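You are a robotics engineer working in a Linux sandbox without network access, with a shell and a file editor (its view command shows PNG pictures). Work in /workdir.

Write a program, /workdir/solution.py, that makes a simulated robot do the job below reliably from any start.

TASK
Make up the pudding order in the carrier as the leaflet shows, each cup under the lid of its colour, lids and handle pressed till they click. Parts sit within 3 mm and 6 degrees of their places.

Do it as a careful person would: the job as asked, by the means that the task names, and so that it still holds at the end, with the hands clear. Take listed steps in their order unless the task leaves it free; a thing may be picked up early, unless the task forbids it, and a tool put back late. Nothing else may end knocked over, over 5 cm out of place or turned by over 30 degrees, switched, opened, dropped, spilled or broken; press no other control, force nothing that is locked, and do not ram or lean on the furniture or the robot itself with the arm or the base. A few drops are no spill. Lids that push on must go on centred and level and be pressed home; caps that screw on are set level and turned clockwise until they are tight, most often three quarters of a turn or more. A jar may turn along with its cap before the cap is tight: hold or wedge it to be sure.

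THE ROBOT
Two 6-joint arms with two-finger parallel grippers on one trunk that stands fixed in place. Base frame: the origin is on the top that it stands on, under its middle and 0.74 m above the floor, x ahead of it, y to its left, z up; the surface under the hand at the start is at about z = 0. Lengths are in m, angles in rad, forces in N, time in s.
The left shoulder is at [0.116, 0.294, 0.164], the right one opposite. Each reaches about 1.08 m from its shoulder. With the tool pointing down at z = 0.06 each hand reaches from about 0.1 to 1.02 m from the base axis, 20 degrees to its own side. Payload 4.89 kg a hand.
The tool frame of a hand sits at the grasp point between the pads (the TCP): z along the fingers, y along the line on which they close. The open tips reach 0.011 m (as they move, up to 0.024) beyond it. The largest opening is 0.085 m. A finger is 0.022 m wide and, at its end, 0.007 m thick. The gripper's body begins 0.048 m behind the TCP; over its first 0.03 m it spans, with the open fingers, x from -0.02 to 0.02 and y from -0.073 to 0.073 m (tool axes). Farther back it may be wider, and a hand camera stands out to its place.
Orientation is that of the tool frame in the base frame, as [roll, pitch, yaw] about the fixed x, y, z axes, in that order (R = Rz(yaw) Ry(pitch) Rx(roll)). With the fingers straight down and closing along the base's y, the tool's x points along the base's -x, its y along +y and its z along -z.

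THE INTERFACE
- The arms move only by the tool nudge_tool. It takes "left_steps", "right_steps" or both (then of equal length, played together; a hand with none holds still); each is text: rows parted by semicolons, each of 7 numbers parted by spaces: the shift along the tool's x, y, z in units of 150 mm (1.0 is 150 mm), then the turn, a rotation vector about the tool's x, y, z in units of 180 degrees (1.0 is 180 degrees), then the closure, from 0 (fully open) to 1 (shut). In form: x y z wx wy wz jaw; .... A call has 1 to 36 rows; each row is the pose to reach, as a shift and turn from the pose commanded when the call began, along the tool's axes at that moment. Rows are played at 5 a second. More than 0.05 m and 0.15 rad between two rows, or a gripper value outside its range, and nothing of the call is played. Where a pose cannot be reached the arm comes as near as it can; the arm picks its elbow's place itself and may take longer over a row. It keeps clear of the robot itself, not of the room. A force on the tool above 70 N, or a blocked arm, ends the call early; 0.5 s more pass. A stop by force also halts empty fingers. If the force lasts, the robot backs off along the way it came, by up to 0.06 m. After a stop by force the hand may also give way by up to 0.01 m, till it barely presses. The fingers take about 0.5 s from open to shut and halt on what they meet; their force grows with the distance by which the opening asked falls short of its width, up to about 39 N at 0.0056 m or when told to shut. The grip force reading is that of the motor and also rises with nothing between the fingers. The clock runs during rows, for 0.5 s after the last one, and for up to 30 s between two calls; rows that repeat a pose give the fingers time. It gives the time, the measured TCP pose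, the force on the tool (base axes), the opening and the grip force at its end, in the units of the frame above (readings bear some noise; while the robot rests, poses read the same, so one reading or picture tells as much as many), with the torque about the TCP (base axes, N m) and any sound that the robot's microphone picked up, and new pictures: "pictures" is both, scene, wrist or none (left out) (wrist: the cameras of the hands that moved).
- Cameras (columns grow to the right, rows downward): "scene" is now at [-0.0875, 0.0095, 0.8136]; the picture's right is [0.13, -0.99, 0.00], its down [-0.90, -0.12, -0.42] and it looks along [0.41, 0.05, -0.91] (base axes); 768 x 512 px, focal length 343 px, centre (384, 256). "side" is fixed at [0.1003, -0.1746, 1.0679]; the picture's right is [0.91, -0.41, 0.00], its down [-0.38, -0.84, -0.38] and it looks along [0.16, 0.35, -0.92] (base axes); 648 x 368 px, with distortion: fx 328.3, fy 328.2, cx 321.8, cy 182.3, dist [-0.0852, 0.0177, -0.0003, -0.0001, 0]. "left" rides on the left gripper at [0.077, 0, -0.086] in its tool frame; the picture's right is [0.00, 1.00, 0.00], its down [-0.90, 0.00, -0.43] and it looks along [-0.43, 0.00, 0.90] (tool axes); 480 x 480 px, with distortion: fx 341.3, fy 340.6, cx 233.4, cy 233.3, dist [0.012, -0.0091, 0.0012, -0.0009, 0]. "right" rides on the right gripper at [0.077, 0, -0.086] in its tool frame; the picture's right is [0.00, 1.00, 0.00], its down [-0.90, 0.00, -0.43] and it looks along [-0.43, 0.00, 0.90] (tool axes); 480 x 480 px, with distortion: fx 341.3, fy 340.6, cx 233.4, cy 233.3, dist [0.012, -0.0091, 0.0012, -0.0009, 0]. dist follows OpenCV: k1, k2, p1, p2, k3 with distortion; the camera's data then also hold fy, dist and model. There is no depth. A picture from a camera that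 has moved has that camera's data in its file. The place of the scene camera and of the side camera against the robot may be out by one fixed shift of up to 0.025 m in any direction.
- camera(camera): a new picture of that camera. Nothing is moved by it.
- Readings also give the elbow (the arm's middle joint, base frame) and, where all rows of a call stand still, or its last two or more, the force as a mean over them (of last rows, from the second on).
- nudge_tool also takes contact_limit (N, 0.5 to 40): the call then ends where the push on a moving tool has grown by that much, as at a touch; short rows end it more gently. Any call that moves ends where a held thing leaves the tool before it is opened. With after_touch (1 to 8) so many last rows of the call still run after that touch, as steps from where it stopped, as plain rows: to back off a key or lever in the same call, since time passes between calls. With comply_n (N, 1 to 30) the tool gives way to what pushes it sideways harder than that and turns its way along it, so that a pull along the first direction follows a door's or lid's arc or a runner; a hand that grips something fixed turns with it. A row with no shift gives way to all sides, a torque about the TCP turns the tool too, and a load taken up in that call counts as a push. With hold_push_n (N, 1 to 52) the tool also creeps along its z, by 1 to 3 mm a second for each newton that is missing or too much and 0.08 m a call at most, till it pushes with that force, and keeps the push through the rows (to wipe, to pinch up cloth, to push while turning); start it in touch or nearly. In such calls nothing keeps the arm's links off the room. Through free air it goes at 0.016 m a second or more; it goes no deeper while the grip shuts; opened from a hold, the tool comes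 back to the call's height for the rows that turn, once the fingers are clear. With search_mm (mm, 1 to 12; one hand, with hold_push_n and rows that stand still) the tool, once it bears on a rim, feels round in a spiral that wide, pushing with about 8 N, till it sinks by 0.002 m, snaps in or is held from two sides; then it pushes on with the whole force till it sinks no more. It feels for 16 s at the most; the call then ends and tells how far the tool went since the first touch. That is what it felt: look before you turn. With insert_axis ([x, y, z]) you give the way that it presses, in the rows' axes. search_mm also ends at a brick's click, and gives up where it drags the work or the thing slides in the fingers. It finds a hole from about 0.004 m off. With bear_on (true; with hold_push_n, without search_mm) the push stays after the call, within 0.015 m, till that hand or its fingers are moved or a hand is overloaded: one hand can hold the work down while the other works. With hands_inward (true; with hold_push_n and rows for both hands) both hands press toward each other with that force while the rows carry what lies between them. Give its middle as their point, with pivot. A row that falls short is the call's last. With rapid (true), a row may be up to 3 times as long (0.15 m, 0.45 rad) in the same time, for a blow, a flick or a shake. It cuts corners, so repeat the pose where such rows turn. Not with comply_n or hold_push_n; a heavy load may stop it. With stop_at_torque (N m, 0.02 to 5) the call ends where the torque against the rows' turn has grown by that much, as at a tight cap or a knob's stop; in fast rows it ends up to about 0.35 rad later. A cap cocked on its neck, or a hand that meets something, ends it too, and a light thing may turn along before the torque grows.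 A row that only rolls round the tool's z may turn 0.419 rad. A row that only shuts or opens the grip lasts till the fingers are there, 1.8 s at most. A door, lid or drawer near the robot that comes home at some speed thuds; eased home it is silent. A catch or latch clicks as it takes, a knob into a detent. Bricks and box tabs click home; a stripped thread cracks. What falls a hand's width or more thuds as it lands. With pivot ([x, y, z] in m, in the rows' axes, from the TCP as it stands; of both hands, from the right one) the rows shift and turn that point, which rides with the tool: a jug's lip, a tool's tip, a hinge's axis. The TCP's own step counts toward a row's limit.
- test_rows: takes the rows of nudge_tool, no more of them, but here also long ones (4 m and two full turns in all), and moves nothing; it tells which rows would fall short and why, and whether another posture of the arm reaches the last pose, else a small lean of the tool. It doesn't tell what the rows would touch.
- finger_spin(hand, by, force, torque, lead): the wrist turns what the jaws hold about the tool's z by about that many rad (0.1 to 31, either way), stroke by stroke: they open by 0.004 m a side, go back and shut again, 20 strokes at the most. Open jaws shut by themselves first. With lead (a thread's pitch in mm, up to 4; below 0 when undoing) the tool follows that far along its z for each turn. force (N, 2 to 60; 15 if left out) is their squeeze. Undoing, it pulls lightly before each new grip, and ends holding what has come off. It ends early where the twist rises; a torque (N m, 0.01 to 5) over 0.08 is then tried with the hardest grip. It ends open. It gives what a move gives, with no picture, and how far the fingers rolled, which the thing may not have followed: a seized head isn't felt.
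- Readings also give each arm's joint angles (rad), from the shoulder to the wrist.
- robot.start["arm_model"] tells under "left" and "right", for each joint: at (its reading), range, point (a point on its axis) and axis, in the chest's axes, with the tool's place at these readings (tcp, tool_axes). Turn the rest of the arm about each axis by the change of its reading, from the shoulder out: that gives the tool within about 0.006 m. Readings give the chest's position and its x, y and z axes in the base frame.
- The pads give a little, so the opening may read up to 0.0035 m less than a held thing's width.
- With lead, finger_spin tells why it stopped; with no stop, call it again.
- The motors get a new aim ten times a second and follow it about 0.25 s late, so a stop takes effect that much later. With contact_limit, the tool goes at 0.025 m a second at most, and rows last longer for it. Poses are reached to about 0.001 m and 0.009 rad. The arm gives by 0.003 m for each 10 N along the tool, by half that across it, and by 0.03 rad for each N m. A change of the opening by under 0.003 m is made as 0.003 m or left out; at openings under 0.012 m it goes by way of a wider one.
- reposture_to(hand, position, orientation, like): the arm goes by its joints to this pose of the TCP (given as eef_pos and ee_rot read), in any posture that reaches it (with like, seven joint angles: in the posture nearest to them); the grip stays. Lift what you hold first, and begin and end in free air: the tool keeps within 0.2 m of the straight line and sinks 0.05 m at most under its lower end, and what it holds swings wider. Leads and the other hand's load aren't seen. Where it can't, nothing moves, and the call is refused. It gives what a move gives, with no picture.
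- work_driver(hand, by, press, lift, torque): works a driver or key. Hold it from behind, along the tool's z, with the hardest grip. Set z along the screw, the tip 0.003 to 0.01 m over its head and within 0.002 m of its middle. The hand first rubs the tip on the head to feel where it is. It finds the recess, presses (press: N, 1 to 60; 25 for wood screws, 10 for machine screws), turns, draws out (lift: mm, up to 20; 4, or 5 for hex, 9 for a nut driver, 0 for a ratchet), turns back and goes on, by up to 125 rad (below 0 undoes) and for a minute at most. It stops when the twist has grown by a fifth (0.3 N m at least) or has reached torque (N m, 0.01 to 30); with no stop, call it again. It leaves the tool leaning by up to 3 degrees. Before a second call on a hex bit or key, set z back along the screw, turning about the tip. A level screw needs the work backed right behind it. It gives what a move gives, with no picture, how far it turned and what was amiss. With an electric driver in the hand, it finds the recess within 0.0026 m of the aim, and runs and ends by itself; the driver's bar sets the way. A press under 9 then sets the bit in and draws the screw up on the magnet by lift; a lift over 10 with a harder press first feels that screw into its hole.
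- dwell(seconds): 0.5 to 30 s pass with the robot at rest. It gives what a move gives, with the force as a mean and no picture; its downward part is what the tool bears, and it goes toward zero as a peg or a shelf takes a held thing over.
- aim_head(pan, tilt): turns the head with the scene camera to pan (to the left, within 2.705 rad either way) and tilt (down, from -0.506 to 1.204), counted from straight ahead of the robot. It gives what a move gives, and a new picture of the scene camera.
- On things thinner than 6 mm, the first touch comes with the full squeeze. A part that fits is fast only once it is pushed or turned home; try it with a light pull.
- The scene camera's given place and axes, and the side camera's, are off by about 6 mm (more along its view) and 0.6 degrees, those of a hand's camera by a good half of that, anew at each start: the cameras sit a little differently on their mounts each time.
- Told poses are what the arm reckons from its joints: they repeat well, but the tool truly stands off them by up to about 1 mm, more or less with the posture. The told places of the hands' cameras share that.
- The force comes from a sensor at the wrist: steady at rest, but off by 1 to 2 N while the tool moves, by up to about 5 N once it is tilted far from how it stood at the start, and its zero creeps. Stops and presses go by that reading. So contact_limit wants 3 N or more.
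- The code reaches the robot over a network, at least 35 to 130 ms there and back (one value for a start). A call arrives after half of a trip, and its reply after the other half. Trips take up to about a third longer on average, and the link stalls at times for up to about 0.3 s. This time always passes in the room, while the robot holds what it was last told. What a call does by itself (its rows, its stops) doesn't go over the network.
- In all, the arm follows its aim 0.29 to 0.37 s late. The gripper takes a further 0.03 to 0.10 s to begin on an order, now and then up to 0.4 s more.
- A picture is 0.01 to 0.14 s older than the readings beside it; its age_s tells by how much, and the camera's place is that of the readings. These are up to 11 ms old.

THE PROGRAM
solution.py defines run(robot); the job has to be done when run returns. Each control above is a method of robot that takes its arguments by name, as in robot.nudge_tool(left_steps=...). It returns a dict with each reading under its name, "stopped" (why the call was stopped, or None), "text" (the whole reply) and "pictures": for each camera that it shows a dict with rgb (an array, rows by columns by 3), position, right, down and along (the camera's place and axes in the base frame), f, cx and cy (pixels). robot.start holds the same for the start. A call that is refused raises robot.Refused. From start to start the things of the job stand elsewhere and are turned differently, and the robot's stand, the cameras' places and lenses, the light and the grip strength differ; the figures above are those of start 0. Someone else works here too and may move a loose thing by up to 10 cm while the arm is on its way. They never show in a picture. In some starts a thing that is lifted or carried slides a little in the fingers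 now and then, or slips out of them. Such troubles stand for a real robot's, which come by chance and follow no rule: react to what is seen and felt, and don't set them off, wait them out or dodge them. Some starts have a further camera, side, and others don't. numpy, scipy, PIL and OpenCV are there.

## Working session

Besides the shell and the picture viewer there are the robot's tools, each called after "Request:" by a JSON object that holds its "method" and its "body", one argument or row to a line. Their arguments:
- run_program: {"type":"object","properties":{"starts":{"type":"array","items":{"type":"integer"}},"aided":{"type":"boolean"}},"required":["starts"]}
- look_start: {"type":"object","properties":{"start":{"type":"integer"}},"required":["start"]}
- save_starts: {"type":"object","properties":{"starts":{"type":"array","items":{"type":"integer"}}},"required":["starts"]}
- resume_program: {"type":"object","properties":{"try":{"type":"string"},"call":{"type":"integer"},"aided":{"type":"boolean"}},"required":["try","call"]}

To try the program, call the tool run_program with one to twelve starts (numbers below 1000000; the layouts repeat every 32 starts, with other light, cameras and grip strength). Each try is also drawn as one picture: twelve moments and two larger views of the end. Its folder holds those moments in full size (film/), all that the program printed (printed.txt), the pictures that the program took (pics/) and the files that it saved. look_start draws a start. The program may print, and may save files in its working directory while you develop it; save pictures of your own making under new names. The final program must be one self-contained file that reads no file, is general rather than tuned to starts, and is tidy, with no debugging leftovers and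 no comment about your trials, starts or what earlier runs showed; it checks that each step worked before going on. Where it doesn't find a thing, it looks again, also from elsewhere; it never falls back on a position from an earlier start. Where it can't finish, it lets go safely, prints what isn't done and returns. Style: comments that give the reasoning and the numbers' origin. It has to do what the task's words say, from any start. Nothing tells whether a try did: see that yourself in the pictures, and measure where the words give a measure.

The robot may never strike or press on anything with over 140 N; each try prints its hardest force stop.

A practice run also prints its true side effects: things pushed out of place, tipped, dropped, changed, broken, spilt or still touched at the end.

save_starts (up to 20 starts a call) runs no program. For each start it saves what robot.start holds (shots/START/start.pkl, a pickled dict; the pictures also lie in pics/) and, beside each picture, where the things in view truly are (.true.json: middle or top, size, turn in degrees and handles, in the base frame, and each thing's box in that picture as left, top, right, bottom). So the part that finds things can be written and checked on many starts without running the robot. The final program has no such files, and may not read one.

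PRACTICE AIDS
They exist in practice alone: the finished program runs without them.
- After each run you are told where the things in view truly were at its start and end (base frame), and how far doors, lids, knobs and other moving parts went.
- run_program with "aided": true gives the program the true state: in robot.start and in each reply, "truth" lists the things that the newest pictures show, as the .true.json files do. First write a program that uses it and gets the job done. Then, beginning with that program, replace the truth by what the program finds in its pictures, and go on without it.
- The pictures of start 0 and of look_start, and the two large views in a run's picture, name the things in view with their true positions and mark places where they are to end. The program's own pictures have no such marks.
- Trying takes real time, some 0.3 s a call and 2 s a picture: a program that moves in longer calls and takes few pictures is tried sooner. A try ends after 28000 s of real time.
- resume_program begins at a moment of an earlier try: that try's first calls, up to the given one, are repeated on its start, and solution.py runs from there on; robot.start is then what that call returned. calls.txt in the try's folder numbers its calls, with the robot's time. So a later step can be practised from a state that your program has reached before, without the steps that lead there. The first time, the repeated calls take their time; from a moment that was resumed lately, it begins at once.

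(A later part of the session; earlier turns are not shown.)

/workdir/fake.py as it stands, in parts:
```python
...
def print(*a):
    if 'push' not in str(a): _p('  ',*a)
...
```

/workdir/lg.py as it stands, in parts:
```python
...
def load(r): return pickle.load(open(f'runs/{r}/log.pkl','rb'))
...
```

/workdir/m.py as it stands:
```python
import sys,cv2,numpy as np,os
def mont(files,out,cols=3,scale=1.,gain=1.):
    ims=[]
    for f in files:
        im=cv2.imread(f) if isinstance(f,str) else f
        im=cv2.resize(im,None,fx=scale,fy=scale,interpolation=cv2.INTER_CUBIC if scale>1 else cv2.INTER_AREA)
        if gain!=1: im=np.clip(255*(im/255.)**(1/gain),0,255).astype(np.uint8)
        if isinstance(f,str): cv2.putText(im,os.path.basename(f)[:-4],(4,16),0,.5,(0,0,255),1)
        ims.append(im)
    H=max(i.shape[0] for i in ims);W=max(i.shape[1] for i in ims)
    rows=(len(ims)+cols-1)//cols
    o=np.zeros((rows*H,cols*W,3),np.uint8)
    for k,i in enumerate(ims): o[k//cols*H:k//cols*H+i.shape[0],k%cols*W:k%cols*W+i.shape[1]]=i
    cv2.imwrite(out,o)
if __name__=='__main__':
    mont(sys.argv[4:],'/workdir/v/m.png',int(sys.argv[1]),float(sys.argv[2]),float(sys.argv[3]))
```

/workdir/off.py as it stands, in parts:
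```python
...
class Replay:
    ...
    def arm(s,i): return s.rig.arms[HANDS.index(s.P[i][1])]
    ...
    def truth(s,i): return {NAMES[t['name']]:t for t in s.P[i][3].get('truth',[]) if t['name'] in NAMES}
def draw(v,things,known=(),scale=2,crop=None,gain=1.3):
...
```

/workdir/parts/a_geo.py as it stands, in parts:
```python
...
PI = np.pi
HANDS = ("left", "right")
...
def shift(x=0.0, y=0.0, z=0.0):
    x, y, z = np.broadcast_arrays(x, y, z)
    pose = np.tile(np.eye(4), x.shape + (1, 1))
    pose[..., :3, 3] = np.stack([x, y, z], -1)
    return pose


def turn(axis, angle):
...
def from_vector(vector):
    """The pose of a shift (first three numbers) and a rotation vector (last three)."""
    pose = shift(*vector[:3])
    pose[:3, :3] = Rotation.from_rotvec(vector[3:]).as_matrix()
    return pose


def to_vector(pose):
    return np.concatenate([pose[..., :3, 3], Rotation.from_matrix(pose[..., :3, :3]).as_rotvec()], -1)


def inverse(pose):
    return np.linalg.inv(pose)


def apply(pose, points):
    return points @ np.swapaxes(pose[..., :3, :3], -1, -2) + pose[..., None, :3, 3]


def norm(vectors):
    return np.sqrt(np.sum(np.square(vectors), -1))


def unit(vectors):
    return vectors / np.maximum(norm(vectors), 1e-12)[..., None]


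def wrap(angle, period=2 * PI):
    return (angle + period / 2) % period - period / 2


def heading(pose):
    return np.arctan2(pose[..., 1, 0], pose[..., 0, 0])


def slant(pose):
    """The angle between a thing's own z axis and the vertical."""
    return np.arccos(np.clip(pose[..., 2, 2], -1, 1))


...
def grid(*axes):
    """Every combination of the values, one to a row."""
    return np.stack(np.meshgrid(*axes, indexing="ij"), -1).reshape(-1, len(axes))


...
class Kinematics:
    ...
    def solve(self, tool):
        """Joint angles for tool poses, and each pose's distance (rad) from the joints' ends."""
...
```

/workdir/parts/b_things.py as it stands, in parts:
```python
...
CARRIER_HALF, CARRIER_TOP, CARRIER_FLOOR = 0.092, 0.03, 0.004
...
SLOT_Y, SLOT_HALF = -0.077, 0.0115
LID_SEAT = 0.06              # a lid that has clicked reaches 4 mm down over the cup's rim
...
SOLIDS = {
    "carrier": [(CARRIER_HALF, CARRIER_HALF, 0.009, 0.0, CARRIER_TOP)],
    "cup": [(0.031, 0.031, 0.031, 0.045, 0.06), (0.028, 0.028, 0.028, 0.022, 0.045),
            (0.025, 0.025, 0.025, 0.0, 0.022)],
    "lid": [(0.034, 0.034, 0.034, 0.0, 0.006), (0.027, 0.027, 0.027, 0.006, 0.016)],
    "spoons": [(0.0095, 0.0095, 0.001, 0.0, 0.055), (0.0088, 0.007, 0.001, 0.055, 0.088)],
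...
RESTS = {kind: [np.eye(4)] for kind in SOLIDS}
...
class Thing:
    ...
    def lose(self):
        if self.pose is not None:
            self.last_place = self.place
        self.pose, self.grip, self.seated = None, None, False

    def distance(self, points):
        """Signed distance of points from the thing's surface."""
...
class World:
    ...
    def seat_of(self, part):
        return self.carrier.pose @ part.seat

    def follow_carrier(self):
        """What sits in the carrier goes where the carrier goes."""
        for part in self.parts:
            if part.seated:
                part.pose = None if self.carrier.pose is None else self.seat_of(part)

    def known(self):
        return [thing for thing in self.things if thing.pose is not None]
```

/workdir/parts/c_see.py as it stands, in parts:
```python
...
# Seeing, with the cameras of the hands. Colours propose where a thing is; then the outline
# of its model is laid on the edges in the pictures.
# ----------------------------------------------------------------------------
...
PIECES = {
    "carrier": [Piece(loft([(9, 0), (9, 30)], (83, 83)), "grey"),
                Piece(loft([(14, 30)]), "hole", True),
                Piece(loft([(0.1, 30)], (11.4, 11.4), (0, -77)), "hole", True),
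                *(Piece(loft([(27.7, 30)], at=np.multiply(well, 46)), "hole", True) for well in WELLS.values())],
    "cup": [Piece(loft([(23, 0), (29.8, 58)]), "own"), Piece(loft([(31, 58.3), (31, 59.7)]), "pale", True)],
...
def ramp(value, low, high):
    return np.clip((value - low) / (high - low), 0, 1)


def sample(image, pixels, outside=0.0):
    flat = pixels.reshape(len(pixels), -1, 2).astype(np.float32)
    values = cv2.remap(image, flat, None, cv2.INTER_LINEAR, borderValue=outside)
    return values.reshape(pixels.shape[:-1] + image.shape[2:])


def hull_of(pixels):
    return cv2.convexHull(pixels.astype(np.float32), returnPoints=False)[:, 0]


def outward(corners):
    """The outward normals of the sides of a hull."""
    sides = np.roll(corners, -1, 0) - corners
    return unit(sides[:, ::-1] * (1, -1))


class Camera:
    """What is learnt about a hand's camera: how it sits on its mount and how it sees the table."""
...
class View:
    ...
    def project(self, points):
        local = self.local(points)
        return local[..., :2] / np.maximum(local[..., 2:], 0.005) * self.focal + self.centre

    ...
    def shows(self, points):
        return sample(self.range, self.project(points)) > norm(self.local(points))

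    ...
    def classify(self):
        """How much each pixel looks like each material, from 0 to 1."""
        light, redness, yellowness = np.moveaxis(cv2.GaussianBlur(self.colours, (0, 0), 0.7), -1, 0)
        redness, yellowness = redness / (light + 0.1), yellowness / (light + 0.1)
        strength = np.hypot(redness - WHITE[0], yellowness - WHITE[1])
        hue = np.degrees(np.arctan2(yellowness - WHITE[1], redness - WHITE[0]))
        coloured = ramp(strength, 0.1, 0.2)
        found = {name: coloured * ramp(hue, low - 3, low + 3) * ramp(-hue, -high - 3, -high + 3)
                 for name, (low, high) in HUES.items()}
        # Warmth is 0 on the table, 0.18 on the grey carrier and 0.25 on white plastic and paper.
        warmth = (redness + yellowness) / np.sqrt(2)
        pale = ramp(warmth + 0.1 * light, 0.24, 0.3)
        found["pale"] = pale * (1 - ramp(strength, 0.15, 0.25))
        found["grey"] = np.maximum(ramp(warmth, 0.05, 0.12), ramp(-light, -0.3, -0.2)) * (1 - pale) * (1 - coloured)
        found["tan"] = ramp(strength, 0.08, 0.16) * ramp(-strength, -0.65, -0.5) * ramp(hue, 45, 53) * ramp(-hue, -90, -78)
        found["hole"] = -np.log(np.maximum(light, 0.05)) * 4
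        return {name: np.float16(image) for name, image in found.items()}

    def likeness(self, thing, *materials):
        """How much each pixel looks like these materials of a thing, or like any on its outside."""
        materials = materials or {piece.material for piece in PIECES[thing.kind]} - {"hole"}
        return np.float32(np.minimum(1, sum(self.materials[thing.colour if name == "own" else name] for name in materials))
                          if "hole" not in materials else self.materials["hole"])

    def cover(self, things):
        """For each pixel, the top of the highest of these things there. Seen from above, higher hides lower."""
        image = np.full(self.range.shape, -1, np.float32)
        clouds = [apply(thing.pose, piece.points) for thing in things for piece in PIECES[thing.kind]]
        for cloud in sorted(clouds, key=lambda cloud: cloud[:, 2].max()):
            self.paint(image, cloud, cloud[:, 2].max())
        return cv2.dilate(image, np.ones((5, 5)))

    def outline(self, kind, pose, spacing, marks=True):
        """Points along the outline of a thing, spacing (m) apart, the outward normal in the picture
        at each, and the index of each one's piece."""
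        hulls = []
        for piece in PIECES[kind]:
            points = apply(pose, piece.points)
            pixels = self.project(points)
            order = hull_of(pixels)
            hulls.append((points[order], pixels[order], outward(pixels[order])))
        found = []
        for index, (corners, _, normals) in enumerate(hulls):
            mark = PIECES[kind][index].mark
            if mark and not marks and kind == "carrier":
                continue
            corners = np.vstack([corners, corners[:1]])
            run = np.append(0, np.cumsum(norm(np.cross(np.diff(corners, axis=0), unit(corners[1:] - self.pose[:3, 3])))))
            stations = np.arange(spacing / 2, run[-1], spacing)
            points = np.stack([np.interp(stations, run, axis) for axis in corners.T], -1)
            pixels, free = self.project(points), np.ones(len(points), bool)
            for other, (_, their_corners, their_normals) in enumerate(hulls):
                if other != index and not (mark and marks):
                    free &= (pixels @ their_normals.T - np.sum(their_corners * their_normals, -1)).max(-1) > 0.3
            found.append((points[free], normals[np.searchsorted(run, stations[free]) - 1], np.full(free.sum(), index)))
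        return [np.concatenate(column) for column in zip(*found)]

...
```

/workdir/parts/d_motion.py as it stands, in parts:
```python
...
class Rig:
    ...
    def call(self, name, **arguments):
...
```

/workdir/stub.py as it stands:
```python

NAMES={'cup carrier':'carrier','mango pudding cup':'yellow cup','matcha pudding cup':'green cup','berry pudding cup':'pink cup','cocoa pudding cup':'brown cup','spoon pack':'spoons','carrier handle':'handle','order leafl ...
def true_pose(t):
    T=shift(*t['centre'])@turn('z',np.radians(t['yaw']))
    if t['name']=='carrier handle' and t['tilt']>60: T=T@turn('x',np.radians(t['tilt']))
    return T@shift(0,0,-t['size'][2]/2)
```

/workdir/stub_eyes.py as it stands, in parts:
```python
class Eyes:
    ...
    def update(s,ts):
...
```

View /workdir/v/m.png

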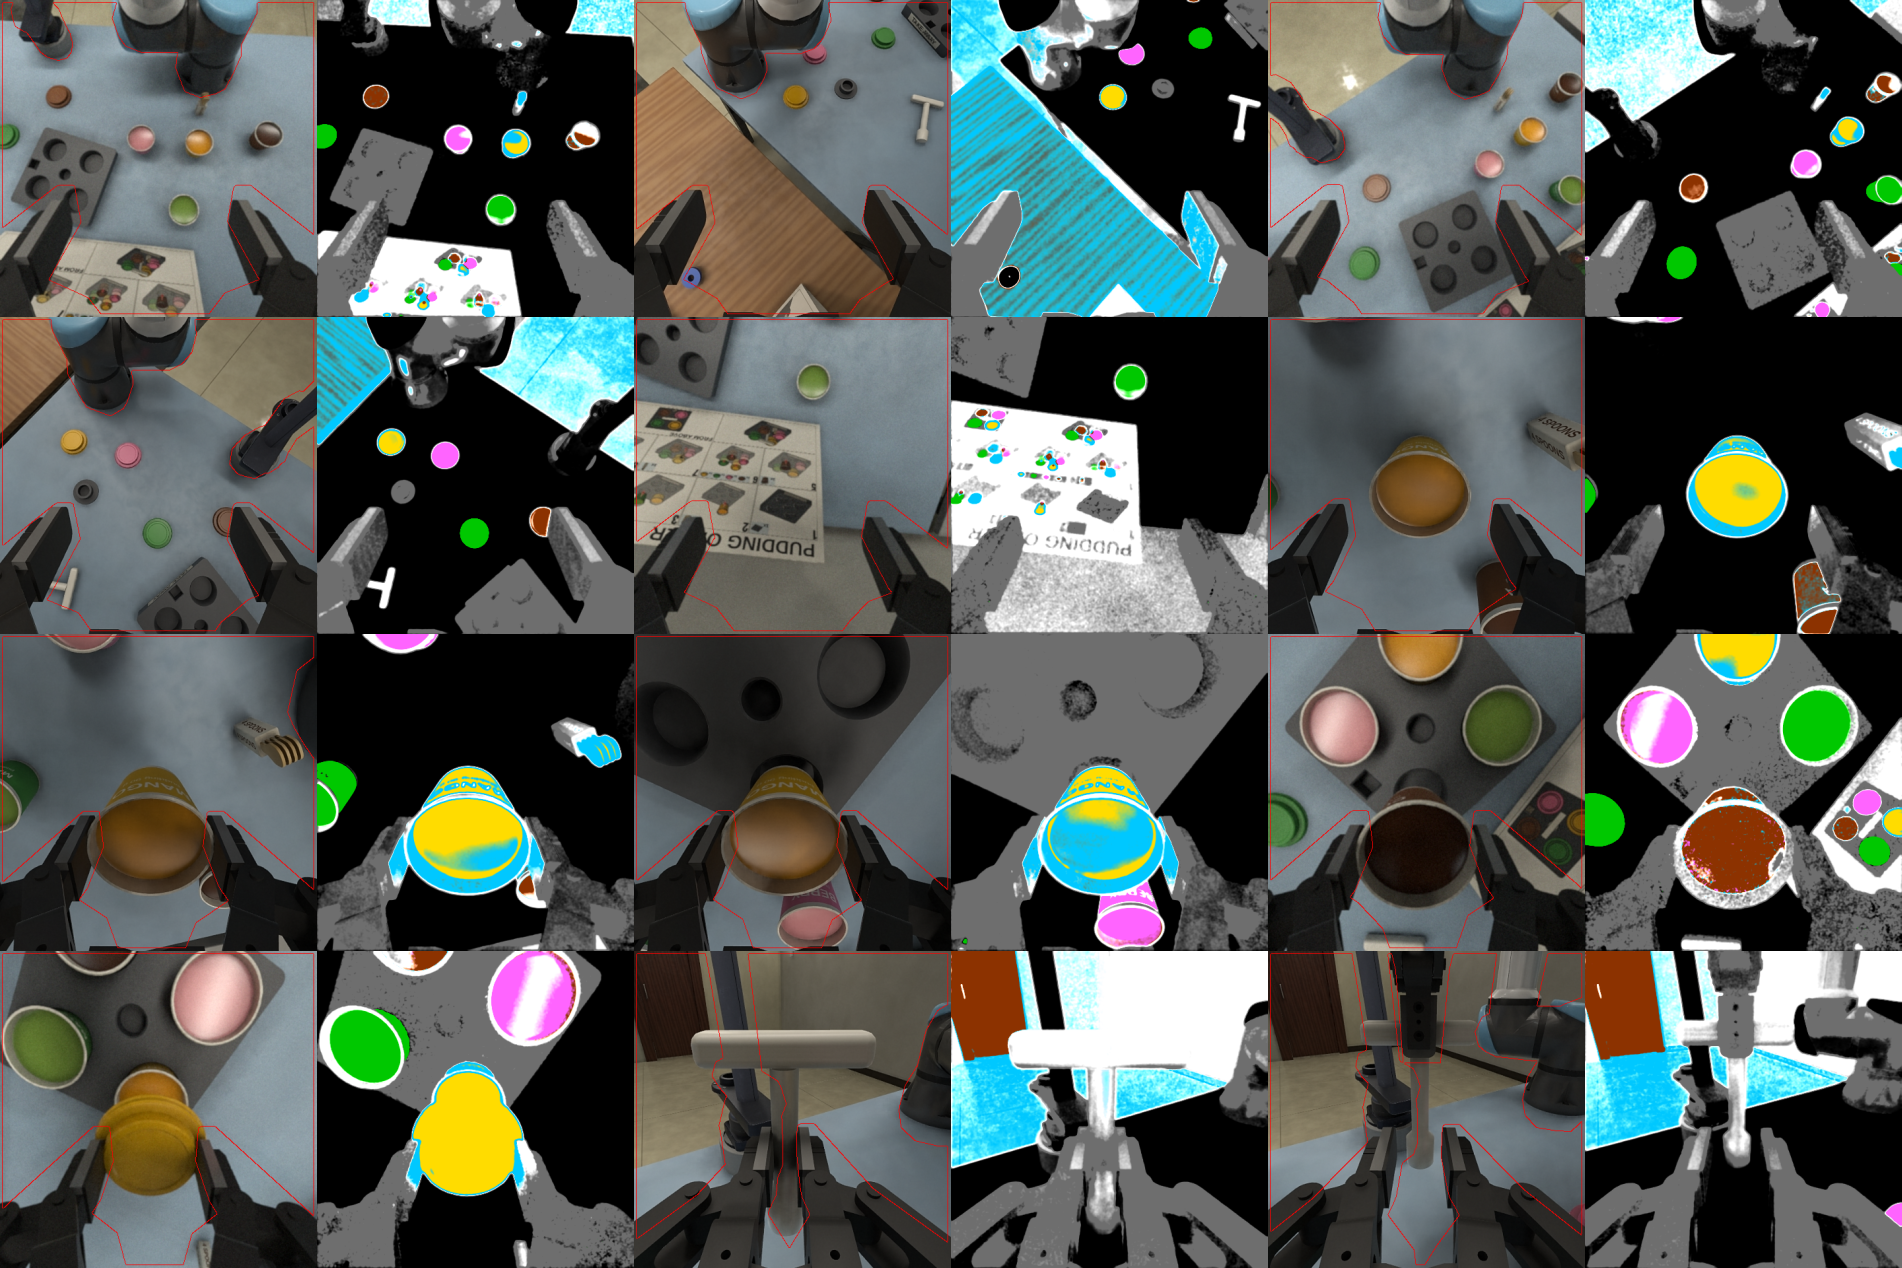

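```bash
cd /workdir && python3 - <<'E'
s=open('parts/c_see.py').read()
s=s.replace("        return {name: np.float16(image) for name, image in found.items()}\n","        return {name: np.float32(image) for name, image in found.items()}\n")
a=s.index("    def likeness(");b=s.index("    def cover(")
s=s[:a]+'''    def likeness(self, thing, materials, pixels):
        return sum(sample(self.materials[thing.colour if name == "own" else name], pixels) for name in materials)

'''+s[b:]
a=s.index("    def outline(")
s=s[:a]+'''    def outline(self, kind, pose, count, marks=True):
        """About count points along a thing's outline, the outward normal in the picture at each,
        and each one's material."""
        pieces = [piece for piece in PIECES[kind] if marks or piece.material != "hole"]
        hulls = []
        for piece in pieces:
            points = apply(pose, piece.points)
            pixels = self.project(points)
            order = hull_of(pixels)
            corners = points[np.append(order, order[0])]
            lengths = norm(np.cross(np.diff(corners, axis=0), unit(corners[1:] - self.pose[:3, 3])))
            hulls.append((corners, np.append(0, np.cumsum(lengths)), pixels[order], outward(pixels[order])))
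        spacing = sum(hull[1][-1] for hull in hulls) / count
        found = []
        for piece, (corners, run, _, normals) in zip(pieces, hulls):
            stations = np.arange(spacing / 2, run[-1], spacing)
            points = np.stack([np.interp(stations, run, axis) for axis in corners.T], -1)
            pixels, free = self.project(points), np.ones(len(points), bool)
            for _, _, their_corners, their_normals in hulls:
                if their_normals is not normals and not (piece.mark and marks):
                    free &= (pixels @ their_normals.T - np.sum(their_corners * their_normals, -1)).max(-1) > 0.3
            found.append((points[free], normals[np.searchsorted(run, stations[free]) - 1],
                          np.full(free.sum(), piece.material)))
        return [np.concatenate(column) for column in zip(*found)]

    def unhidden(self, points, cover):
        return self.shows(points) & (sample(cover, self.project(points)) < points[..., 2] + 0.002)

    def contrast(self, thing, pose, offsets, depth, cover):
        """For a pose moved by each offset: the share of the outline that has the thing's materials
        at this depth (m) within it and something else without, and the share that is in sight."""
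        points, normals, _ = self.outline(thing.kind, pose, 70, marks=False)
        points = points + offsets[:, None]
        step = normals * (1.5 + depth * self.focal[0] / norm(self.local(points)))[..., None]
        sides = self.project(points) + np.stack([-step, step])
        materials = {piece.material for piece in PIECES[thing.kind]} - {"hole"}
        inner, outer = np.minimum(self.likeness(thing, materials, sides), 1)
        colours = sample(self.colours, sides)
        change = norm(colours[0] - colours[1]) / (colours[0, ..., 0] + 0.15)
        seen = self.unhidden(points, cover)
        return np.stack([seen * inner * np.maximum(1 - outer, 0.5 * ramp(change, 0.05, 0.4)), seen]).mean(-1)

    def edges(self, thing, material, pixels, normals, reach):
        """For each outline pixel, how far out along its normal the best edge lies, and how
        convincing that is: strong, near, and with more of the material on its inner side."""
        steps = np.arange(-reach - 2, reach + 3)
        across = normals[:, ::-1] * (1, -1)
        lines = (pixels[:, None, None] + normals[:, None, None] * steps[:, None, None]
                 + across[:, None, None] * np.array([-1.5, 0, 1.5])[:, None])
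        colours, like = sample(self.colours, lines).mean(2), self.likeness(thing, [material], lines).mean(2)
        slope = norm((colours[:, 2:] - colours[:, :-2]) * (1, 1.5, 1.5)) / (colours[..., :1].mean(1) + 0.15)
        before, peak, after = slope[:, :-2], slope[:, 1:-1], slope[:, 2:]
        fall = np.maximum(like[:, :-4], like[:, 1:-3]) - like[:, 4:]
        worth = (peak >= before) * (peak > after) * peak / (peak + 0.06) * ramp(fall, -0.1, 0.4)
        best = np.arange(len(pixels)), np.argmax(worth * np.exp(-2 * (steps[2:-2] / reach) ** 2), 1)
        between = (after - before)[best] / np.maximum(2 * (2 * peak - before - after)[best], 1e-6)
        return steps[2:-2][best[1]] + np.clip(between, -0.5, 0.5), worth[best]
'''
open('parts/c_see.py','w').write(s)
E
cat > parts/c_track.py <<'E'


# Things that move as one, the frame in which they may, and how far they are expected to
# (shift in m and turn in rad, along that frame's axes).
Body = namedtuple("Body", "things frame give")
STANDING = np.array([0.02, 0.02, 0.0002, 0.001, 0.001, 0.3])
LOOSE = np.array([0.02, 0.02, 0.004, 0.1, 0.1, 0.3])
IN_HAND = np.array([0.004, 0.0004, 0.004, 0.015, 0.06, 0.015])     # the pads hold it along y
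ON_MOUNT = np.array([0.003, 0.003, 0.004, 0.006, 0.006, 0.006])
WIDE, FINE = (9, 7, 5, 4, 3, 2, 2), (4, 3, 2, 2)                   # reach in pixels, round by round
FOUND = 0.5                  # of contrast; true finds have 0.6 and more
TRACKED = 0.35               # of agreement; a thing that is there has 0.5 and more


class Eyes:
    def __init__(self, rig, world):
        self.rig, self.world = rig, world
        self.cameras = {hand: Camera() for hand in HANDS}

    def snap(self, arm):
        picture = self.rig.call("camera", camera=arm.hand)["pictures"][arm.hand]
        return View(self.cameras[arm.hand], arm, picture)

    def others(self, thing):
        return [other for other in self.world.known() if other is not thing]

    def body(self, thing, give=None):
        things = [thing]
        if thing is self.world.carrier:
            things += [part for part in self.world.parts if part.seated]
        if give is None:
            give = STANDING if slant(thing.pose) < 0.01 and abs(thing.pose[2, 3]) < 0.001 else LOOSE
        return Body(things, shift(*thing.place), give)

    # -- Fitting --

    def fit(self, bodies, views, reaches, cameras=()):
        """Moves the bodies, and the given cameras on their mounts, until the outlines lie on edges.
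        Returns for each view the agreement, from 0 to 1, and the number of points in sight."""
        traces = []
        for (seen_in, view), (slot, body) in itertools.product(enumerate(views), enumerate(bodies)):
            for thing in body.things:
                points, normals, materials = view.outline(thing.kind, thing.pose, 420 if thing.kind == "carrier" else 160)
                seen = view.shows(points)
                if seen.any():
                    seen &= view.unhidden(points, view.cover(self.others(thing)))
                for material in set(materials[seen]):
                    chosen = seen & (materials == material)
                    traces.append((seen_in, slot, thing, material, apply(inverse(thing.pose), points[chosen]), normals[chosen]))
        if not traces:
            return np.zeros((2, len(views)))
        give = np.concatenate([body.give for body in bodies] + [ON_MOUNT] * len(cameras))
        moved = np.zeros(len(give))
        for reach in reaches:
            rows, misses, worths, sources = [], [], [], []
            for seen_in, slot, thing, material, points, normals in traces:
                view, frame = views[seen_in], bodies[slot].frame
                points = apply(thing.pose, points)
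                miss, worth = view.edges(thing, material, view.project(points), normals, reach)
                # How many pixels each point moves along its normal when it is shifted or turned.
                local = view.local(points)
                pull = normals * view.focal / local[:, 2:]
                pull = np.column_stack([pull, -np.sum(pull * local[:, :2], -1) / local[:, 2]])
                row = np.zeros((len(points), len(give) // 6, 6))
                if view.camera in cameras:
                    row[:, len(bodies) + cameras.index(view.camera)] = -np.hstack([pull, np.cross(local, pull)])
                pull = pull @ view.pose[:3, :3].T @ frame[:3, :3]
                row[:, slot] = np.hstack([pull, np.cross(apply(inverse(frame), points), pull)])
                rows.append(row.reshape(len(points), -1) * give)
                misses.append(miss)
                worths.append(worth)
                sources.append(np.full(len(points), seen_in))
            rows, misses, worths, sources = map(np.concatenate, (rows, misses, worths, sources))
            step = np.zeros(len(give))
            for _ in range(4):
                weights = 0.5 * worths / (1 + ((misses - rows @ step) / (0.35 * reach)) ** 2) ** 2
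                step = np.linalg.solve((rows.T * weights) @ rows + np.eye(len(give)), rows.T @ (weights * misses) - moved)
            moved += step
            changes = [from_vector(vector) for vector in (step * give).reshape(-1, 6)]
            for body, change in zip(bodies, changes):
                for thing in body.things:
                    thing.pose = body.frame @ change @ inverse(body.frame) @ thing.pose
            for camera, change in zip(cameras, changes[len(bodies):]):
                camera.mount = camera.mount @ change
        counts = np.bincount(sources, minlength=len(views))
        agreement = np.bincount(sources, worths * (np.abs(misses - rows @ step) < 2), len(views))
        return np.stack([agreement / np.maximum(counts, 1), counts])

    def settle(self, body, views, reaches=WIDE):
        """Fits one body; returns the agreement over all the views."""
        self.fit([body], views, reaches)
        agreement, counts = self.fit([body], views, FINE)
        return agreement @ counts / (counts.sum() + 10)

    def calibrate(self, views):
        """Finds how the cameras sit, from things seen from many sides. Returns whether every
        view of the carrier agrees, as it would not if the carrier had been moved meanwhile."""
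        world, cameras = self.world, list(self.cameras.values())
        self.fit([self.body(world.carrier)], views, (14, 12, 9, *WIDE), cameras)
        bodies = [self.body(thing) for thing in world.known() if thing is not world.leaflet]
        self.fit(bodies, views, WIDE)
        self.fit(bodies, views, FINE, cameras)
        self.fit([self.body(world.leaflet, STANDING)], views, WIDE)
        agreement, counts = self.fit([self.body(world.carrier)], views, FINE)
        return agreement[counts > 150].min(initial=1) > TRACKED

    # -- Searching --

    def seeds(self, thing, views, around=None):
        """The spots whose colour in the views stands out most as the thing's."""
        if thing is self.world.leaflet:
            return grid([0.6], (-0.24, -0.08, 0.08, 0.24), thing.middle[2:])     # it stands beyond the work
        material = {"cup": "own", "lid": "own", "spoons": "tan"}.get(thing.kind, PIECES[thing.kind][0].material)
        height = {"spoons": 0.07, "handle": 0.012}.get(thing.kind, thing.middle[2])
        xs, ys = np.arange(-0.04, 0.68, 0.005), np.arange(-0.68, 0.68, 0.005)
        spots = grid(xs, ys, [height]).reshape(len(xs), len(ys), 3)
        votes = np.zeros((2, len(xs), len(ys)))
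        for view in views:
            seen = view.unhidden(spots, view.cover(self.others(thing)))
            votes += [seen * view.likeness(thing, [material], view.project(spots)), seen]
        share, size = votes[0] / (votes[1] + 0.7), SOLIDS[thing.kind][0][0] / 0.005
        peaks = cv2.GaussianBlur(share, (0, 0), size / 2) - cv2.GaussianBlur(share, (0, 0), 2 * size)
        if around is not None:
            peaks[norm(spots[..., :2] - around[:2]) > 0.16] = 0
        found = []
        while len(found) < 4 and peaks.max() > 0.06:
            found.append(spots[np.unravel_index(peaks.argmax(), peaks.shape)])
            peaks[norm(spots - found[-1]) < 0.025 + 0.005 * size] = 0
        return found

    def best_pose(self, thing, poses, offsets, depth, views):
        """Of the poses, each moved by each offset, the one of most contrast: (contrast, pose)."""
        covers = [view.cover(self.others(thing)) for view in views]
        sums = np.array([sum(view.contrast(thing, pose, offsets, depth, cover) for view, cover in zip(views, covers))
                         for pose in poses])
        contrast = sums[:, 0] / (sums[:, 1] + 0.3)
        best, offset = np.unravel_index(contrast.argmax(), contrast.shape)
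        return contrast.max(), shift(*offsets[offset]) @ poses[best]

    def near(self, thing, seed, rests, views):
        """The best match round a seed, resting in one of these ways: (contrast, pose)."""
        views = sorted((view for view in views if view.shows(seed[None])[0] or thing is self.world.leaflet),
                       key=lambda view: norm(view.local(seed)))[:6]
        if len(views) < 2:
            return 0, None
        reach = {"leaflet": 0.085, "carrier": 0.04, "handle": 0.045}.get(thing.kind, 0.025)
        poses = []
        for rest in rests:
            if thing is self.world.leaflet:
                yaws = np.arange(-0.48, 0.49, 0.08) - PI / 2
            elif abs(rest[2, 2]) < 0.9:
                yaws = np.arange(0, 2 * PI, PI / 12)
            else:
                yaws = [0.0] if thing.round else np.arange(0, PI if len(thing.spins) == 2 else PI / 2, PI / 16)
            centred = shift(*-apply(rest, thing.middle[None])[0, :2]) @ rest
            poses += list(shift(*seed[:2]) @ turn("z", yaws) @ centred)
        line = np.linspace(-reach, reach, 13)
        _, pose = self.best_pose(thing, poses, grid(line, line, [0.0]), reach / 9, views)
        middle = shift(*apply(pose, thing.middle[None])[0])
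        poses = [pose] if len(yaws) == 1 and len(rests) == 1 else middle @ turn("z", np.linspace(-0.12, 0.12, 7)) @ inverse(middle) @ pose
        return self.best_pose(thing, poses, grid(line[::2], line[::2], [0.0]) / 7, 0.003, views)

    def face_carrier(self, views):
        """The carrier's outline is the same from all four sides; its front is where the slot is."""
        poses = self.world.carrier.pose @ turn("z", np.arange(4) * PI / 2)
        slots = apply(poses, np.array([[0, SLOT_Y, CARRIER_TOP], [0.02, SLOT_Y, CARRIER_TOP], [-0.02, SLOT_Y, CARRIER_TOP]]))
        depth = np.zeros(4)
        for view in views:
            dark = sample(view.materials["hole"], view.project(slots))
            depth += view.shows(slots).all(1) * (dark[:, 0] - dark[:, 1:].mean(1))
        self.world.carrier.pose = poses[depth.argmax()]

    def search(self, views):
        """Finds, as they are set out, the things that have not been seen yet. The big ones come
        first, since they hide others and the leaflet shows pictures of them."""
        world = self.world
        for group in ([world.leaflet], [world.carrier], world.parts[:-2], [world.handle, world.holder, world.spoons]):
            matches = [(*self.near(thing, seed, RESTS[thing.kind][-1:] if thing is world.handle else [np.eye(4)], views), thing)
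                       for thing in group if thing.pose is None and thing.last_place is None
                       for seed in self.seeds(thing, views)]
            for contrast, pose, thing in sorted(matches, key=lambda match: -match[0]):
                self.log(thing, contrast, pose)
                if contrast > FOUND and thing.pose is None and self.has_room(thing, pose):
                    thing.pose = pose
                    if thing is world.carrier:
                        self.face_carrier(views)

    def log(self, *a): pass

    def has_room(self, thing, pose):
        """A lid and a cup of one colour can pass for each other, but not in the same spot."""
        middle = apply(pose, thing.middle[None])
        return all(other.distance(middle)[0] > (0.025 if thing.colour and other.colour == thing.colour else 0)
                   for other in self.others(thing))
E
cat > t8.py <<'E'
from off import *
for run in sys.argv[1:]:
    R=Replay(run);n=next(i for i,p in enumerate(R.P) if p[2]['position'][2]<.4)
    tr={}
    for i in range(n): tr.update(R.truth(i))
    V=[R.view(i) for i in range(8)]
    lg=[]
    def log(th,c,p):
        if p is not None and th.name in tr: lg.append((th.name,c,norm(apply(p,th.middle[None])[0]-tr[th.name]['centre'])))
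    R.eyes.log=log
    t=time.time();R.eyes.search(V);t=time.time()-t
    out=[]
    for th in R.world.things:
        good=max([c for n_,c,d in lg if n_==th.name and d<.015],default=0);bad=max([c for n_,c,d in lg if n_==th.name and d>=.015],default=0)
        if th.pose is None: st='MISS'
        elif th.name not in tr: st='?'
        else:
            d=norm(th.place-tr[th.name]['centre']);dy=0 if th.round else np.degrees(wrap(heading(th.pose)-np.radians(tr[th.name]['yaw']),PI if th.kind=='spoons' else 2*PI))
            st=('BAD' if d>.012 else '')+f'{d*1000:.0f}'+(f',{dy:.0f}' if not th.round else '')
        out.append(f"{th.name[0]+th.kind[:2]}:{st}({good*100:.0f}/{bad*100:.0f})")
    print(run[9:],f'{t:.0f}s',*out)
E
OMP_NUM_THREADS=1 python3 t8.py $(ls runs | grep 011_)
```

```text
32 3s lle:1,-1(67/50) cca:5,-0(62/15) ycu:3(85/72) gcu:2(76/52) pcu:5(86/66) bcu:5(84/31) yli:1(91/52) gli:3(78/34) pli:3(78/36) bli:7(66/34) ssp:5,51(56/56) hha:5,1(63/40) hho:7(61/29)
33 3s lle:4,-0(73/37) cca:2,0(78/23) ycu:1(87/39) gcu:3(90/53) pcu:1(90/63) bcu:3(84/57) yli:4(87/58) gli:1(81/56) pli:1(78/50) bli:3(69/36) ssp:2,11(64/0) hha:4,1(72/40) hho:3(73/31)
37 3s lle:4,-1(60/30) cca:6,1(62/14) ycu:MISS(0/68) gcu:7(66/52) pcu:2(73/41) bcu:5(84/50) yli:1(84/30) gli:2(89/42) pli:1(90/40) bli:4(81/36) ssp:MISS(0/0) hha:3,-0(78/36) hho:2(82/28)
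38 3s lle:3,-1(65/34) cca:4,0(71/12) ycu:5(89/53) gcu:4(87/46) pcu:1(91/0) bcu:3(92/42) yli:5(74/65) gli:5(72/52) pli:MISS(0/41) bli:4(80/32) ssp:2,86(62/50) hha:10,1(60/38) hho:9(63/27)
39 3s lle:6,1(64/35) cca:1,0(69/15) ycu:3(91/82) gcu:4(79/55) pcu:1(84/69) bcu:4(92/42) yli:2(82/57) gli:4(77/45) pli:2(83/45) bli:5(73/38) ssp:2,-66(62/53) hha:4,3(59/37) hho:3(71/31)
40 3s lle:4,1(66/36) cca:1,0(76/12) ycu:4(91/59) gcu:6(77/59) pcu:2(86/53) bcu:5(84/55) yli:1(92/63) gli:2(86/40) pli:1(90/44) bli:2(82/37) ssp:MISS(46/54) hha:5,-0(86/38) hho:2(82/28)
45 3s lle:5,-1(76/47) cca:3,0(82/26) ycu:1(93/52) gcu:3(93/62) pcu:3(92/61) bcu:3(87/60) yli:1(92/57) gli:0(87/48) pli:2(87/56) bli:3(85/50) ssp:6,89(71/67) hha:3,0(82/39) hho:2(69/39)
47 3s lle:2,1(74/49) cca:2,1(87/16) ycu:10(86/44) gcu:6(86/42) pcu:3(92/61) bcu:5(91/57) yli:0(82/52) gli:2(86/54) pli:2(85/62) bli:1(78/54) ssp:9,-0(67/48) hha:4,-1(67/46) hho:?(0/0)
52 3s lle:3,1(68/44) cca:8,0(77/15) ycu:9(85/58) gcu:7(86/42) pcu:6(80/56) bcu:7(77/65) yli:4(76/51) gli:9(69/51) pli:5(86/53) bli:4(59/27) ssp:10,-65(79/55) hha:7,-1(65/37) hho:4(60/38)
54 3s lle:6,0(72/42) cca:2,0(83/17) ycu:1(91/48) gcu:9(86/50) pcu:5(87/56) bcu:4(91/42) yli:1(91/47) gli:4(91/54) pli:1(94/52) bli:3(82/37) ssp:6,75(61/53) hha:3,-0(82/35) hho:2(77/38)
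60 3s lle:6,-1(59/38) cca:4,-1(70/15) ycu:4(86/69) gcu:5(69/58) pcu:4(76/57) bcu:5(92/53) yli:3(85/57) gli:4(72/45) pli:4(84/41) bli:2(83/36) ssp:2,2(60/49) hha:5,0(85/30) hho:4(64/26)
62 4s lle:2,-1(76/47) cca:3,0(84/31) ycu:2(87/47) gcu:1(89/49) pcu:1(92/36) bcu:2(91/30) yli:4(88/64) gli:3(89/58) pli:5(87/63) bli:MISS(0/56) ssp:6,-24(71/60) hha:3,0(80/39) hho:4(75/44)
```

```bash
cd /workdir && cat >> parts/c_track.py <<'E'

    def examine(self, thing, views, spot):
        """Finds a thing near a spot, however it lies, on the table or on top of the carrier."""
        carrier, best = self.world.carrier, (TRACKED, None)
        for seed in self.seeds(thing, views, spot)[:3]:
            floors = [0.0]
            if thing.seat is not None and carrier.pose is not None and carrier.distance(seed[None] * (1, 1, 0))[0] < 0.02:
                floors += [CARRIER_FLOOR, CARRIER_TOP, LID_SEAT, LID_SEAT + 0.016]
            for floor, rest in itertools.product(floors, RESTS[thing.kind]):
                contrast, thing.pose = self.near(thing, seed, [shift(0, 0, floor) @ rest], views)
                if contrast > 0.7 * FOUND:
                    agreement = self.settle(self.body(thing), views)
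                    self.log(thing, contrast, thing.pose, agreement)
                    if agreement > best[0]:
                        best = agreement, thing.pose
                thing.pose = None
        thing.pose = best[1]
        if thing is carrier and thing.pose is not None:
            self.face_carrier(views)
            self.world.follow_carrier()

    # -- Keeping track --

    def refind(self, body, views, poses, offsets):
        """Fits a body from where it is thought to be, and again from the best of some other places;
        keeps the second fit only if it is clearly better. Returns the agreement."""
        thing, start = body.things[0], [each.pose for each in body.things]
        stayed = self.settle(body, views), [each.pose for each in body.things]
        change = self.best_pose(thing, poses, offsets, 0.002, views)[1] @ inverse(start[0])
        for each, pose in zip(body.things, start):
            each.pose = change @ pose
        agreement = self.settle(body, views)
        if agreement < stayed[0] + 0.06:
            agreement = stayed[0]
            for each, pose in zip(body.things, stayed[1]):
                each.pose = pose
        return agreement

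    def follow_grip(self, arm, view):
        """A held part may have slid or swung between the pads since it was taken."""
        part = arm.load
        part.pose = view.tool @ arm.first_grip
        rolls = (0, -0.2, 0.2) if part.kind == "handle" else (0,)
        poses = [view.tool @ turn("y", swing) @ turn("x", roll) @ arm.first_grip
                 for swing, roll in grid(np.linspace(-0.36, 0.36, 7), rolls)]
        lying = abs(arm.first_grip[0, 2]) > 0.7
        offsets = grid(np.arange(-0.04, 0.041, 0.002) if lying else np.arange(-0.014, 0.015, 0.002), [0.0],
                       np.arange(0, 0.021, 0.002)) @ view.tool[:3, :3].T
        agreement = self.refind(Body([part], view.tool, IN_HAND), [view], poses, offsets)
        part.grip = inverse(view.tool) @ part.pose
        return agreement

    def track(self, thing, views):
        """Brings a thing's place up to date, or gives it up as lost."""
        line = np.arange(-0.016, 0.017, 0.002)
        yaws = [0.0] if thing.round else np.arange(-8, 8) * PI / 16 if thing.kind == "spoons" else (-0.08, 0.0, 0.08)
        middle = shift(*thing.place)
        poses = middle @ turn("z", yaws) @ inverse(middle) @ thing.pose
        agreement = self.refind(self.body(thing), views, poses, grid(line, line, [0.0]))
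        if agreement < TRACKED:
            thing.lose()
        self.world.follow_carrier()
        return agreement

    def misfit(self, part, views):
        """How a part that was put into the carrier stands against its place: shift and rotation vector."""
        part.pose = seat = self.world.seat_of(part)
        agreement = self.settle(self.body(part, LOOSE), views)
        middle = shift(*part.middle)
        error, part.pose = to_vector(inverse(seat @ middle) @ part.pose @ middle), seat
        return error, agreement
E
cat > t9.py <<'E'
# replay of whole aided runs: calibration, tracking and in-hand errors against the truth
from off import *
def err(th,t):
    d=(th.place-t['centre'])*1000
    dy=0 if th.round else np.degrees(wrap(heading(th.pose)-np.radians(t['yaw']),PI/2 if th.kind=='spoons' else PI))
    return np.r_[d,np.degrees(slant(th.pose))-t['tilt'],dy]
def prepare(run):
    R=Replay(run);n=next(i for i,p in enumerate(R.P) if p[2]['position'][2]<.25)
    R.n=n;V=[R.view(i) for i in range(n)];R.V=V;tr={}
    for i in range(n): tr.update(R.truth(i))
    R.eyes.search(V[:8]);R.ok=R.eyes.calibrate(V);R.tr=tr
    return R
if __name__=='__main__':
  out=[]
  for run in sys.argv[2:]:
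    t0=time.time();R=prepare(run);E=R.eyes;W=R.world
    print(run,R.n,R.ok,round(time.time()-t0),*[to_vector(c.mount)*1000 for c in E.cameras.values()])
    for th in W.known():
        if th.name in R.tr:
            a,c=E.fit([E.body(th)],R.V,FINE);out.append((run,-1,'survey',th.name,err(th,R.tr[th.name]),a@c/(c.sum()+10)))
    R.V=None;prev=None
    for i in range(R.n,len(R.P)):
        v=R.view(i);e=R.P[i][3];arm=R.arm(i);tr=R.truth(i)
        for nm,(p,g,s) in e['belief'].items():
            th=R.by[nm]
            if nm!='leaflet' and nm!='holder': th.pose,th.grip,th.seated=p,g,s
        ld=e['loads'][arm.hand];arm.load=ld and R.by[ld]
        if ld and ld in tr:
            arm.first_grip=arm.load.grip
            a=E.follow_grip(arm,v);x=err(arm.load,tr[ld]);x[:3]=x[:3]@v.tool[:3,:3];out.append((run,i,'held',ld,x,a))
        tcp=v.tool[:3,3]
        if W.carrier.distance(tcp[None]*[1,1,0])[0]<.01 and 'carrier' in tr and v.tool[2,2]<-.5:
            W.carrier.pose=shift(.001,-.001)@W.carrier.pose;W.follow_carrier();p0=W.carrier.pose
            a=E.track(W.carrier,[v])
            if W.carrier.pose is None: W.carrier.pose=p0;W.follow_carrier()
            out.append((run,i,'carr'+(' '+ld.split()[-1] if ld else ''),'carrier',err(W.carrier,tr['carrier']),a))
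            if not ld:
                th=[t for t in W.parts if t.seated][-1]
                if th.name in tr:
                    x,a=E.misfit(th,[v]);d=th.place+th.pose[:3,:3]@x[:3]-tr[th.name]['centre'];out.append((run,i,'seated',th.name,np.r_[d*1000,np.degrees(norm(x[3:5])),np.degrees(x[5])],a))
        elif not ld:
            c=[t for t in W.parts if t.pose is not None and not t.seated and t.grip is None and norm(t.place-tcp)<.15 and t.name in tr]
            if c:
                th=min(c,key=lambda t:norm(v.tool[:3,:2].T@(t.place-tcp)));th.pose=p0=shift(.002,-.002)@th.pose
                a=E.track(th,[v])
                if th.pose is None: th.pose=p0
                x=err(th,tr[th.name]);x[:3]=x[:3]@v.tool[:3,:3];out.append((run,i,'table',th.name,x,a))
  pickle.dump(out,open(sys.argv[1],'wb'))
E
cat > t9s.py <<'E'
import pickle,numpy as np,sys
np.set_printoptions(precision=1,suppress=True,linewidth=200,floatmode='fixed')
o=pickle.load(open('v/a.pkl','rb'))+pickle.load(open('v/b.pkl','rb'));G={}
for r in o: G.setdefault((r[2],r[3].split()[-1]),[]).append(r)
for k in sorted(G):
    x=np.array([r[4] for r in G[k]]);a=np.array([r[5] for r in G[k]]);w=G[k][np.argmax(np.linalg.norm(x[:,:3],axis=1))];l=G[k][a.argmin()]
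    print(*k,len(a),'med',np.median(x,0),'p90',np.percentile(abs(x),90,axis=0),'agr',*np.percentile(a,(0,10,50)).round(2),f'low {l[0][9:]}:{l[1]} worst {w[0][9:]}:{w[1]}',w[4][:3])
E
cat > t9.sh <<'E'
export OMP_NUM_THREADS=1; python3 t9.py v/a.pkl $(ls runs | grep 011_ | head -6) > v/a.txt 2>&1 & python3 t9.py v/b.pkl $(ls runs | grep 011_ | tail -6) > v/b.txt 2>&1; wait
E
time sh t9.sh; cat v/a.txt v/b.txt | tail -14; python3 t9s.py
```

```text
011_start32 20 True 5 [ 1.86  1.04 -2.29 -0.69  2.16 -1.46] [-4.38  3.86 -8.6   3.2  -3.24 -3.64]
011_start33 20 True 5 [ 2.88 -3.99 -0.39 -0.13 -5.61  1.49] [ 2.16  0.96  1.68 -4.51 -2.55  0.96]
011_start37 20 True 5 [-0.24  3.01  4.3  -2.47  0.65  4.24] [-1.4  -3.01  8.89 -1.78  3.74 -5.08]
011_start38 20 True 5 [-0.3  -0.64  5.39  4.09 -0.96  2.58] [ 2.37  2.07  3.11 -6.23  4.64 -1.91]
011_start39 20 True 5 [ 3.27 -3.87  1.85 -0.58  0.49  1.56] [ 0.01 -5.4  -1.93 -1.75 -2.12  4.88]
011_start40 20 True 6 [ 2.1   0.88  2.74 -5.88 -4.2  -2.7 ] [ 1.7  -0.6   3.33  0.84  1.81 -5.01]
011_start45 20 True 5 [ 1.11 -0.23  6.58  2.06  0.4   1.81] [-0.59 -1.25  4.81 -3.85  1.91 -1.36]
011_start47 29 True 6 [-1.83 -0.64  1.93 -8.68 -3.46  3.45] [-1.27 -0.43  5.29 -1.81  6.89  3.15]
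011_start52 20 True 6 [ 6.13  3.16  3.47  2.58  6.11 -4.96] [-0.98  1.8   2.47 -3.54 -2.24  1.52]
011_start54 20 True 6 [ 0.28 -0.93  9.21 -0.42 -5.45 -1.66] [ 3.17 -0.26  1.58  6.45 -2.7  -0.06]
011_start60 16 True 5 [ 1.88 -1.63  2.3   7.7  -0.79  5.09] [ 1.49  3.75  2.95  2.05 -3.14  8.52]
011_start62 20 True 6 [-1.98 -0.02  1.74 -3.35  4.48 -2.27] [ 2.25  4.22 -1.37 -0.96  1.38 -2.45]
carr carrier 111 med [ 0.2 -0.0  0.0  0.0  0.1] p90 [0.9 1.1 0.3 0.0 0.5] agr 0.46 0.58 0.7 low 45:67 worst 32:37 [ 1.6 -0.4  0.3]
carr cup carrier 90 med [ 0.0 -0.0  0.2  0.0  0.2] p90 [1.0 1.0 0.3 0.0 0.4] agr 0.6 0.67 0.75 low 39:36 worst 32:35 [ 1.8 -0.5  0.2]
carr handle carrier 22 med [ 0.2 -0.0 -0.1  0.0  0.2] p90 [0.6 1.1 0.2 0.0 0.4] agr 0.54 0.57 0.63 low 38:88 worst 54:82 [-0.1  1.2  0.0]
carr lid carrier 88 med [ 0.1 -0.1  0.0  0.0  0.1] p90 [1.0 1.0 0.2 0.0 0.6] agr 0.48 0.56 0.64 low 60:44 worst 47:68 [ 1.0  1.2 -0.1]
carr spoons carrier 22 med [ 0.5 -0.2  0.0  0.0  0.2] p90 [1.0 1.3 0.1 0.0 0.7] agr 0.5 0.51 0.58 low 54:72 worst 62:71 [-0.6  1.4 -0.0]
held cup 135 med [-0.7  0.1  0.6  0.9  0.0] p90 [1.9 1.1 1.8 2.0 0.0] agr 0.42 0.59 0.69 low 33:42 worst 38:45 [-3.6  1.3  3.5]
held handle 55 med [-0.5 -0.1  0.6  0.7  0.0] p90 [2.6 0.9 2.9 2.4 0.7] agr 0.09 0.24 0.49 low 62:81 worst 32:77 [-30.4   0.8   2.6]
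held lid 132 med [-1.1  0.1  1.3  0.5  0.0] p90 [1.7 0.9 1.9 1.1 0.0] agr 0.4 0.57 0.65 low 32:47 worst 45:60 [ 0.3 -0.4  8.7]
held spoons 33 med [-1.9 -0.1  1.7  0.7 -0.0] p90 [3.6 1.0 4.6 1.6 0.3] agr 0.29 0.4 0.57 low 39:70 worst 62:70 [-4.2  1.3  4.0]
seated cup 45 med [ 0.0 -0.1 -0.1  0.4 -0.7] p90 [0.9 1.0 0.6 0.8 4.0] agr 0.72 0.75 0.79 low 39:43 worst 32:37 [ 1.5 -1.0  0.2]
seated handle 11 med [-0.3  0.1 -0.4  2.2 -0.1] p90 [2.1 2.6 1.3 3.2 0.3] agr 0.71 0.71 0.77 low 38:89 worst 60:80 [-3.4 -1.3  1.3]
seated lid 44 med [ 0.2 -0.1 -5.0  1.8 -5.9] p90 [ 1.7  1.7  5.5  2.5 13.9] agr 0.6 0.74 0.77 low 32:49 worst 47:75 [ 1.6  0.3 -6.0]
seated spoons 11 med [-0.2 -0.4 -3.3  1.4  0.2] p90 [1.9 4.6 4.2 2.9 1.1] agr 0.47 0.56 0.64 low 33:73 worst 37:73 [ 1.9  4.5 -4.2]
survey carrier 12 med [-0.2 -0.2  0.0  0.1  0.3] p90 [0.7 0.7 0.3 0.1 0.4] agr 0.75 0.75 0.77 low 32:-1 worst 62:-1 [0.5 1.5 0.1]
survey cup 47 med [-0.2  0.1  0.0  0.0  0.0] p90 [1.1 1.3 0.2 0.0 0.0] agr 0.37 0.45 0.65 low 33:-1 worst 33:-1 [-1.5  3.7  0.0]
survey handle 12 med [-0.4 -0.5  0.2  0.5 -0.2] p90 [2.9 1.7 2.8 3.6 1.5] agr 0.62 0.64 0.66 low 38:-1 worst 38:-1 [ 2.0 -0.6  4.3]
survey holder 12 med [ 0.1  0.1 -0.0  0.0  0.0] p90 [0.6 0.6 0.2 0.0 0.0] agr 0.66 0.72 0.77 low 60:-1 worst 62:-1 [ 0.5  1.1 -0.0]
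survey leaflet 12 med [ 1.7  0.6 -0.3  0.0  0.0] p90 [2.7 1.2 0.3 0.0 0.4] agr 0.58 0.64 0.67 low 39:-1 worst 60:-1 [ 3.0 -0.6 -0.3]
survey lid 46 med [-0.1 -0.2 -0.1  0.0  0.0] p90 [0.9 0.5 0.3 0.0 0.0] agr 0.75 0.81 0.84 low 52:-1 worst 40:-1 [-1.3 -0.2  0.1]
survey spoons 10 med [-0.6 -0.1  0.0  0.0 -5.3] p90 [ 1.6  1.4  0.1  0.0 11.6] agr 0.39 0.47 0.51 low 32:-1 worst 45:-1 [-2.8  1.4  0.0]
table cup 93 med [-0.1  0.1  0.0  0.0  0.0] p90 [1.0 1.0 0.1 0.0 0.0] agr 0.04 0.58 0.69 low 52:27 worst 52:27 [ 78.3 -45.1   0.1]
table handle 22 med [-0.5  0.0  1.0  2.7 -0.0] p90 [2.0 0.8 5.0 5.6 0.5] agr 0.45 0.52 0.62 low 32:75 worst 45:75 [-1.9 -0.6  5.2]
table lid 88 med [0.1 0.1 0.0 0.0 0.0] p90 [1.2 0.9 0.0 0.0 0.0] agr 0.37 0.44 0.59 low 47:71 worst 60:46 [ 1.0 -2.1  0.0]
table spoons 21 med [-0.6  0.3  0.0  0.0 -0.5] p90 [3.0 1.3 0.1 0.0 1.7] agr 0.34 0.38 0.47 low 40:69 worst 60:64 [-3.4 -1.3  0.0]
real	1m11.675s
user	2m18.553s
sys	0m1.113s
```

```bash
cd /workdir && cat > t10.py <<'E'
from t9 import *
# args: run:index:name ... ; draws the model at the true pose
ims=[];Rs={}
for a in sys.argv[3:]:
    r,i,nm=a.split(':');run=next(x for x in sorted(os.listdir('runs'))[::-1] if x.endswith('start'+r) and x[:3]=='011')
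    R=Rs[run]=Rs.get(run) or prepare(run);i=int(i);v=R.view(i);nm=nm.replace('_',' ')
    tr=R.truth(i);th=R.by[nm];p=R.P[i][3]['belief'][nm][0];th.pose=shift(*(tr[nm]['centre']-apply(p,th.middle[None])[0]))@p
    ims.append(cv2.resize(draw(v,[th],scale=4,crop=(th.place,int(sys.argv[2]))),(620,620),interpolation=cv2.INTER_AREA))
mont(ims,'v/m.png',int(sys.argv[1]))
E
python3 t10.py 3 130 33:44:yellow_lid 33:45:yellow_lid 33:46:yellow_lid 33:49:yellow_lid 33:55:green_lid 33:61:pink_lid
```

```text
(no output)
```

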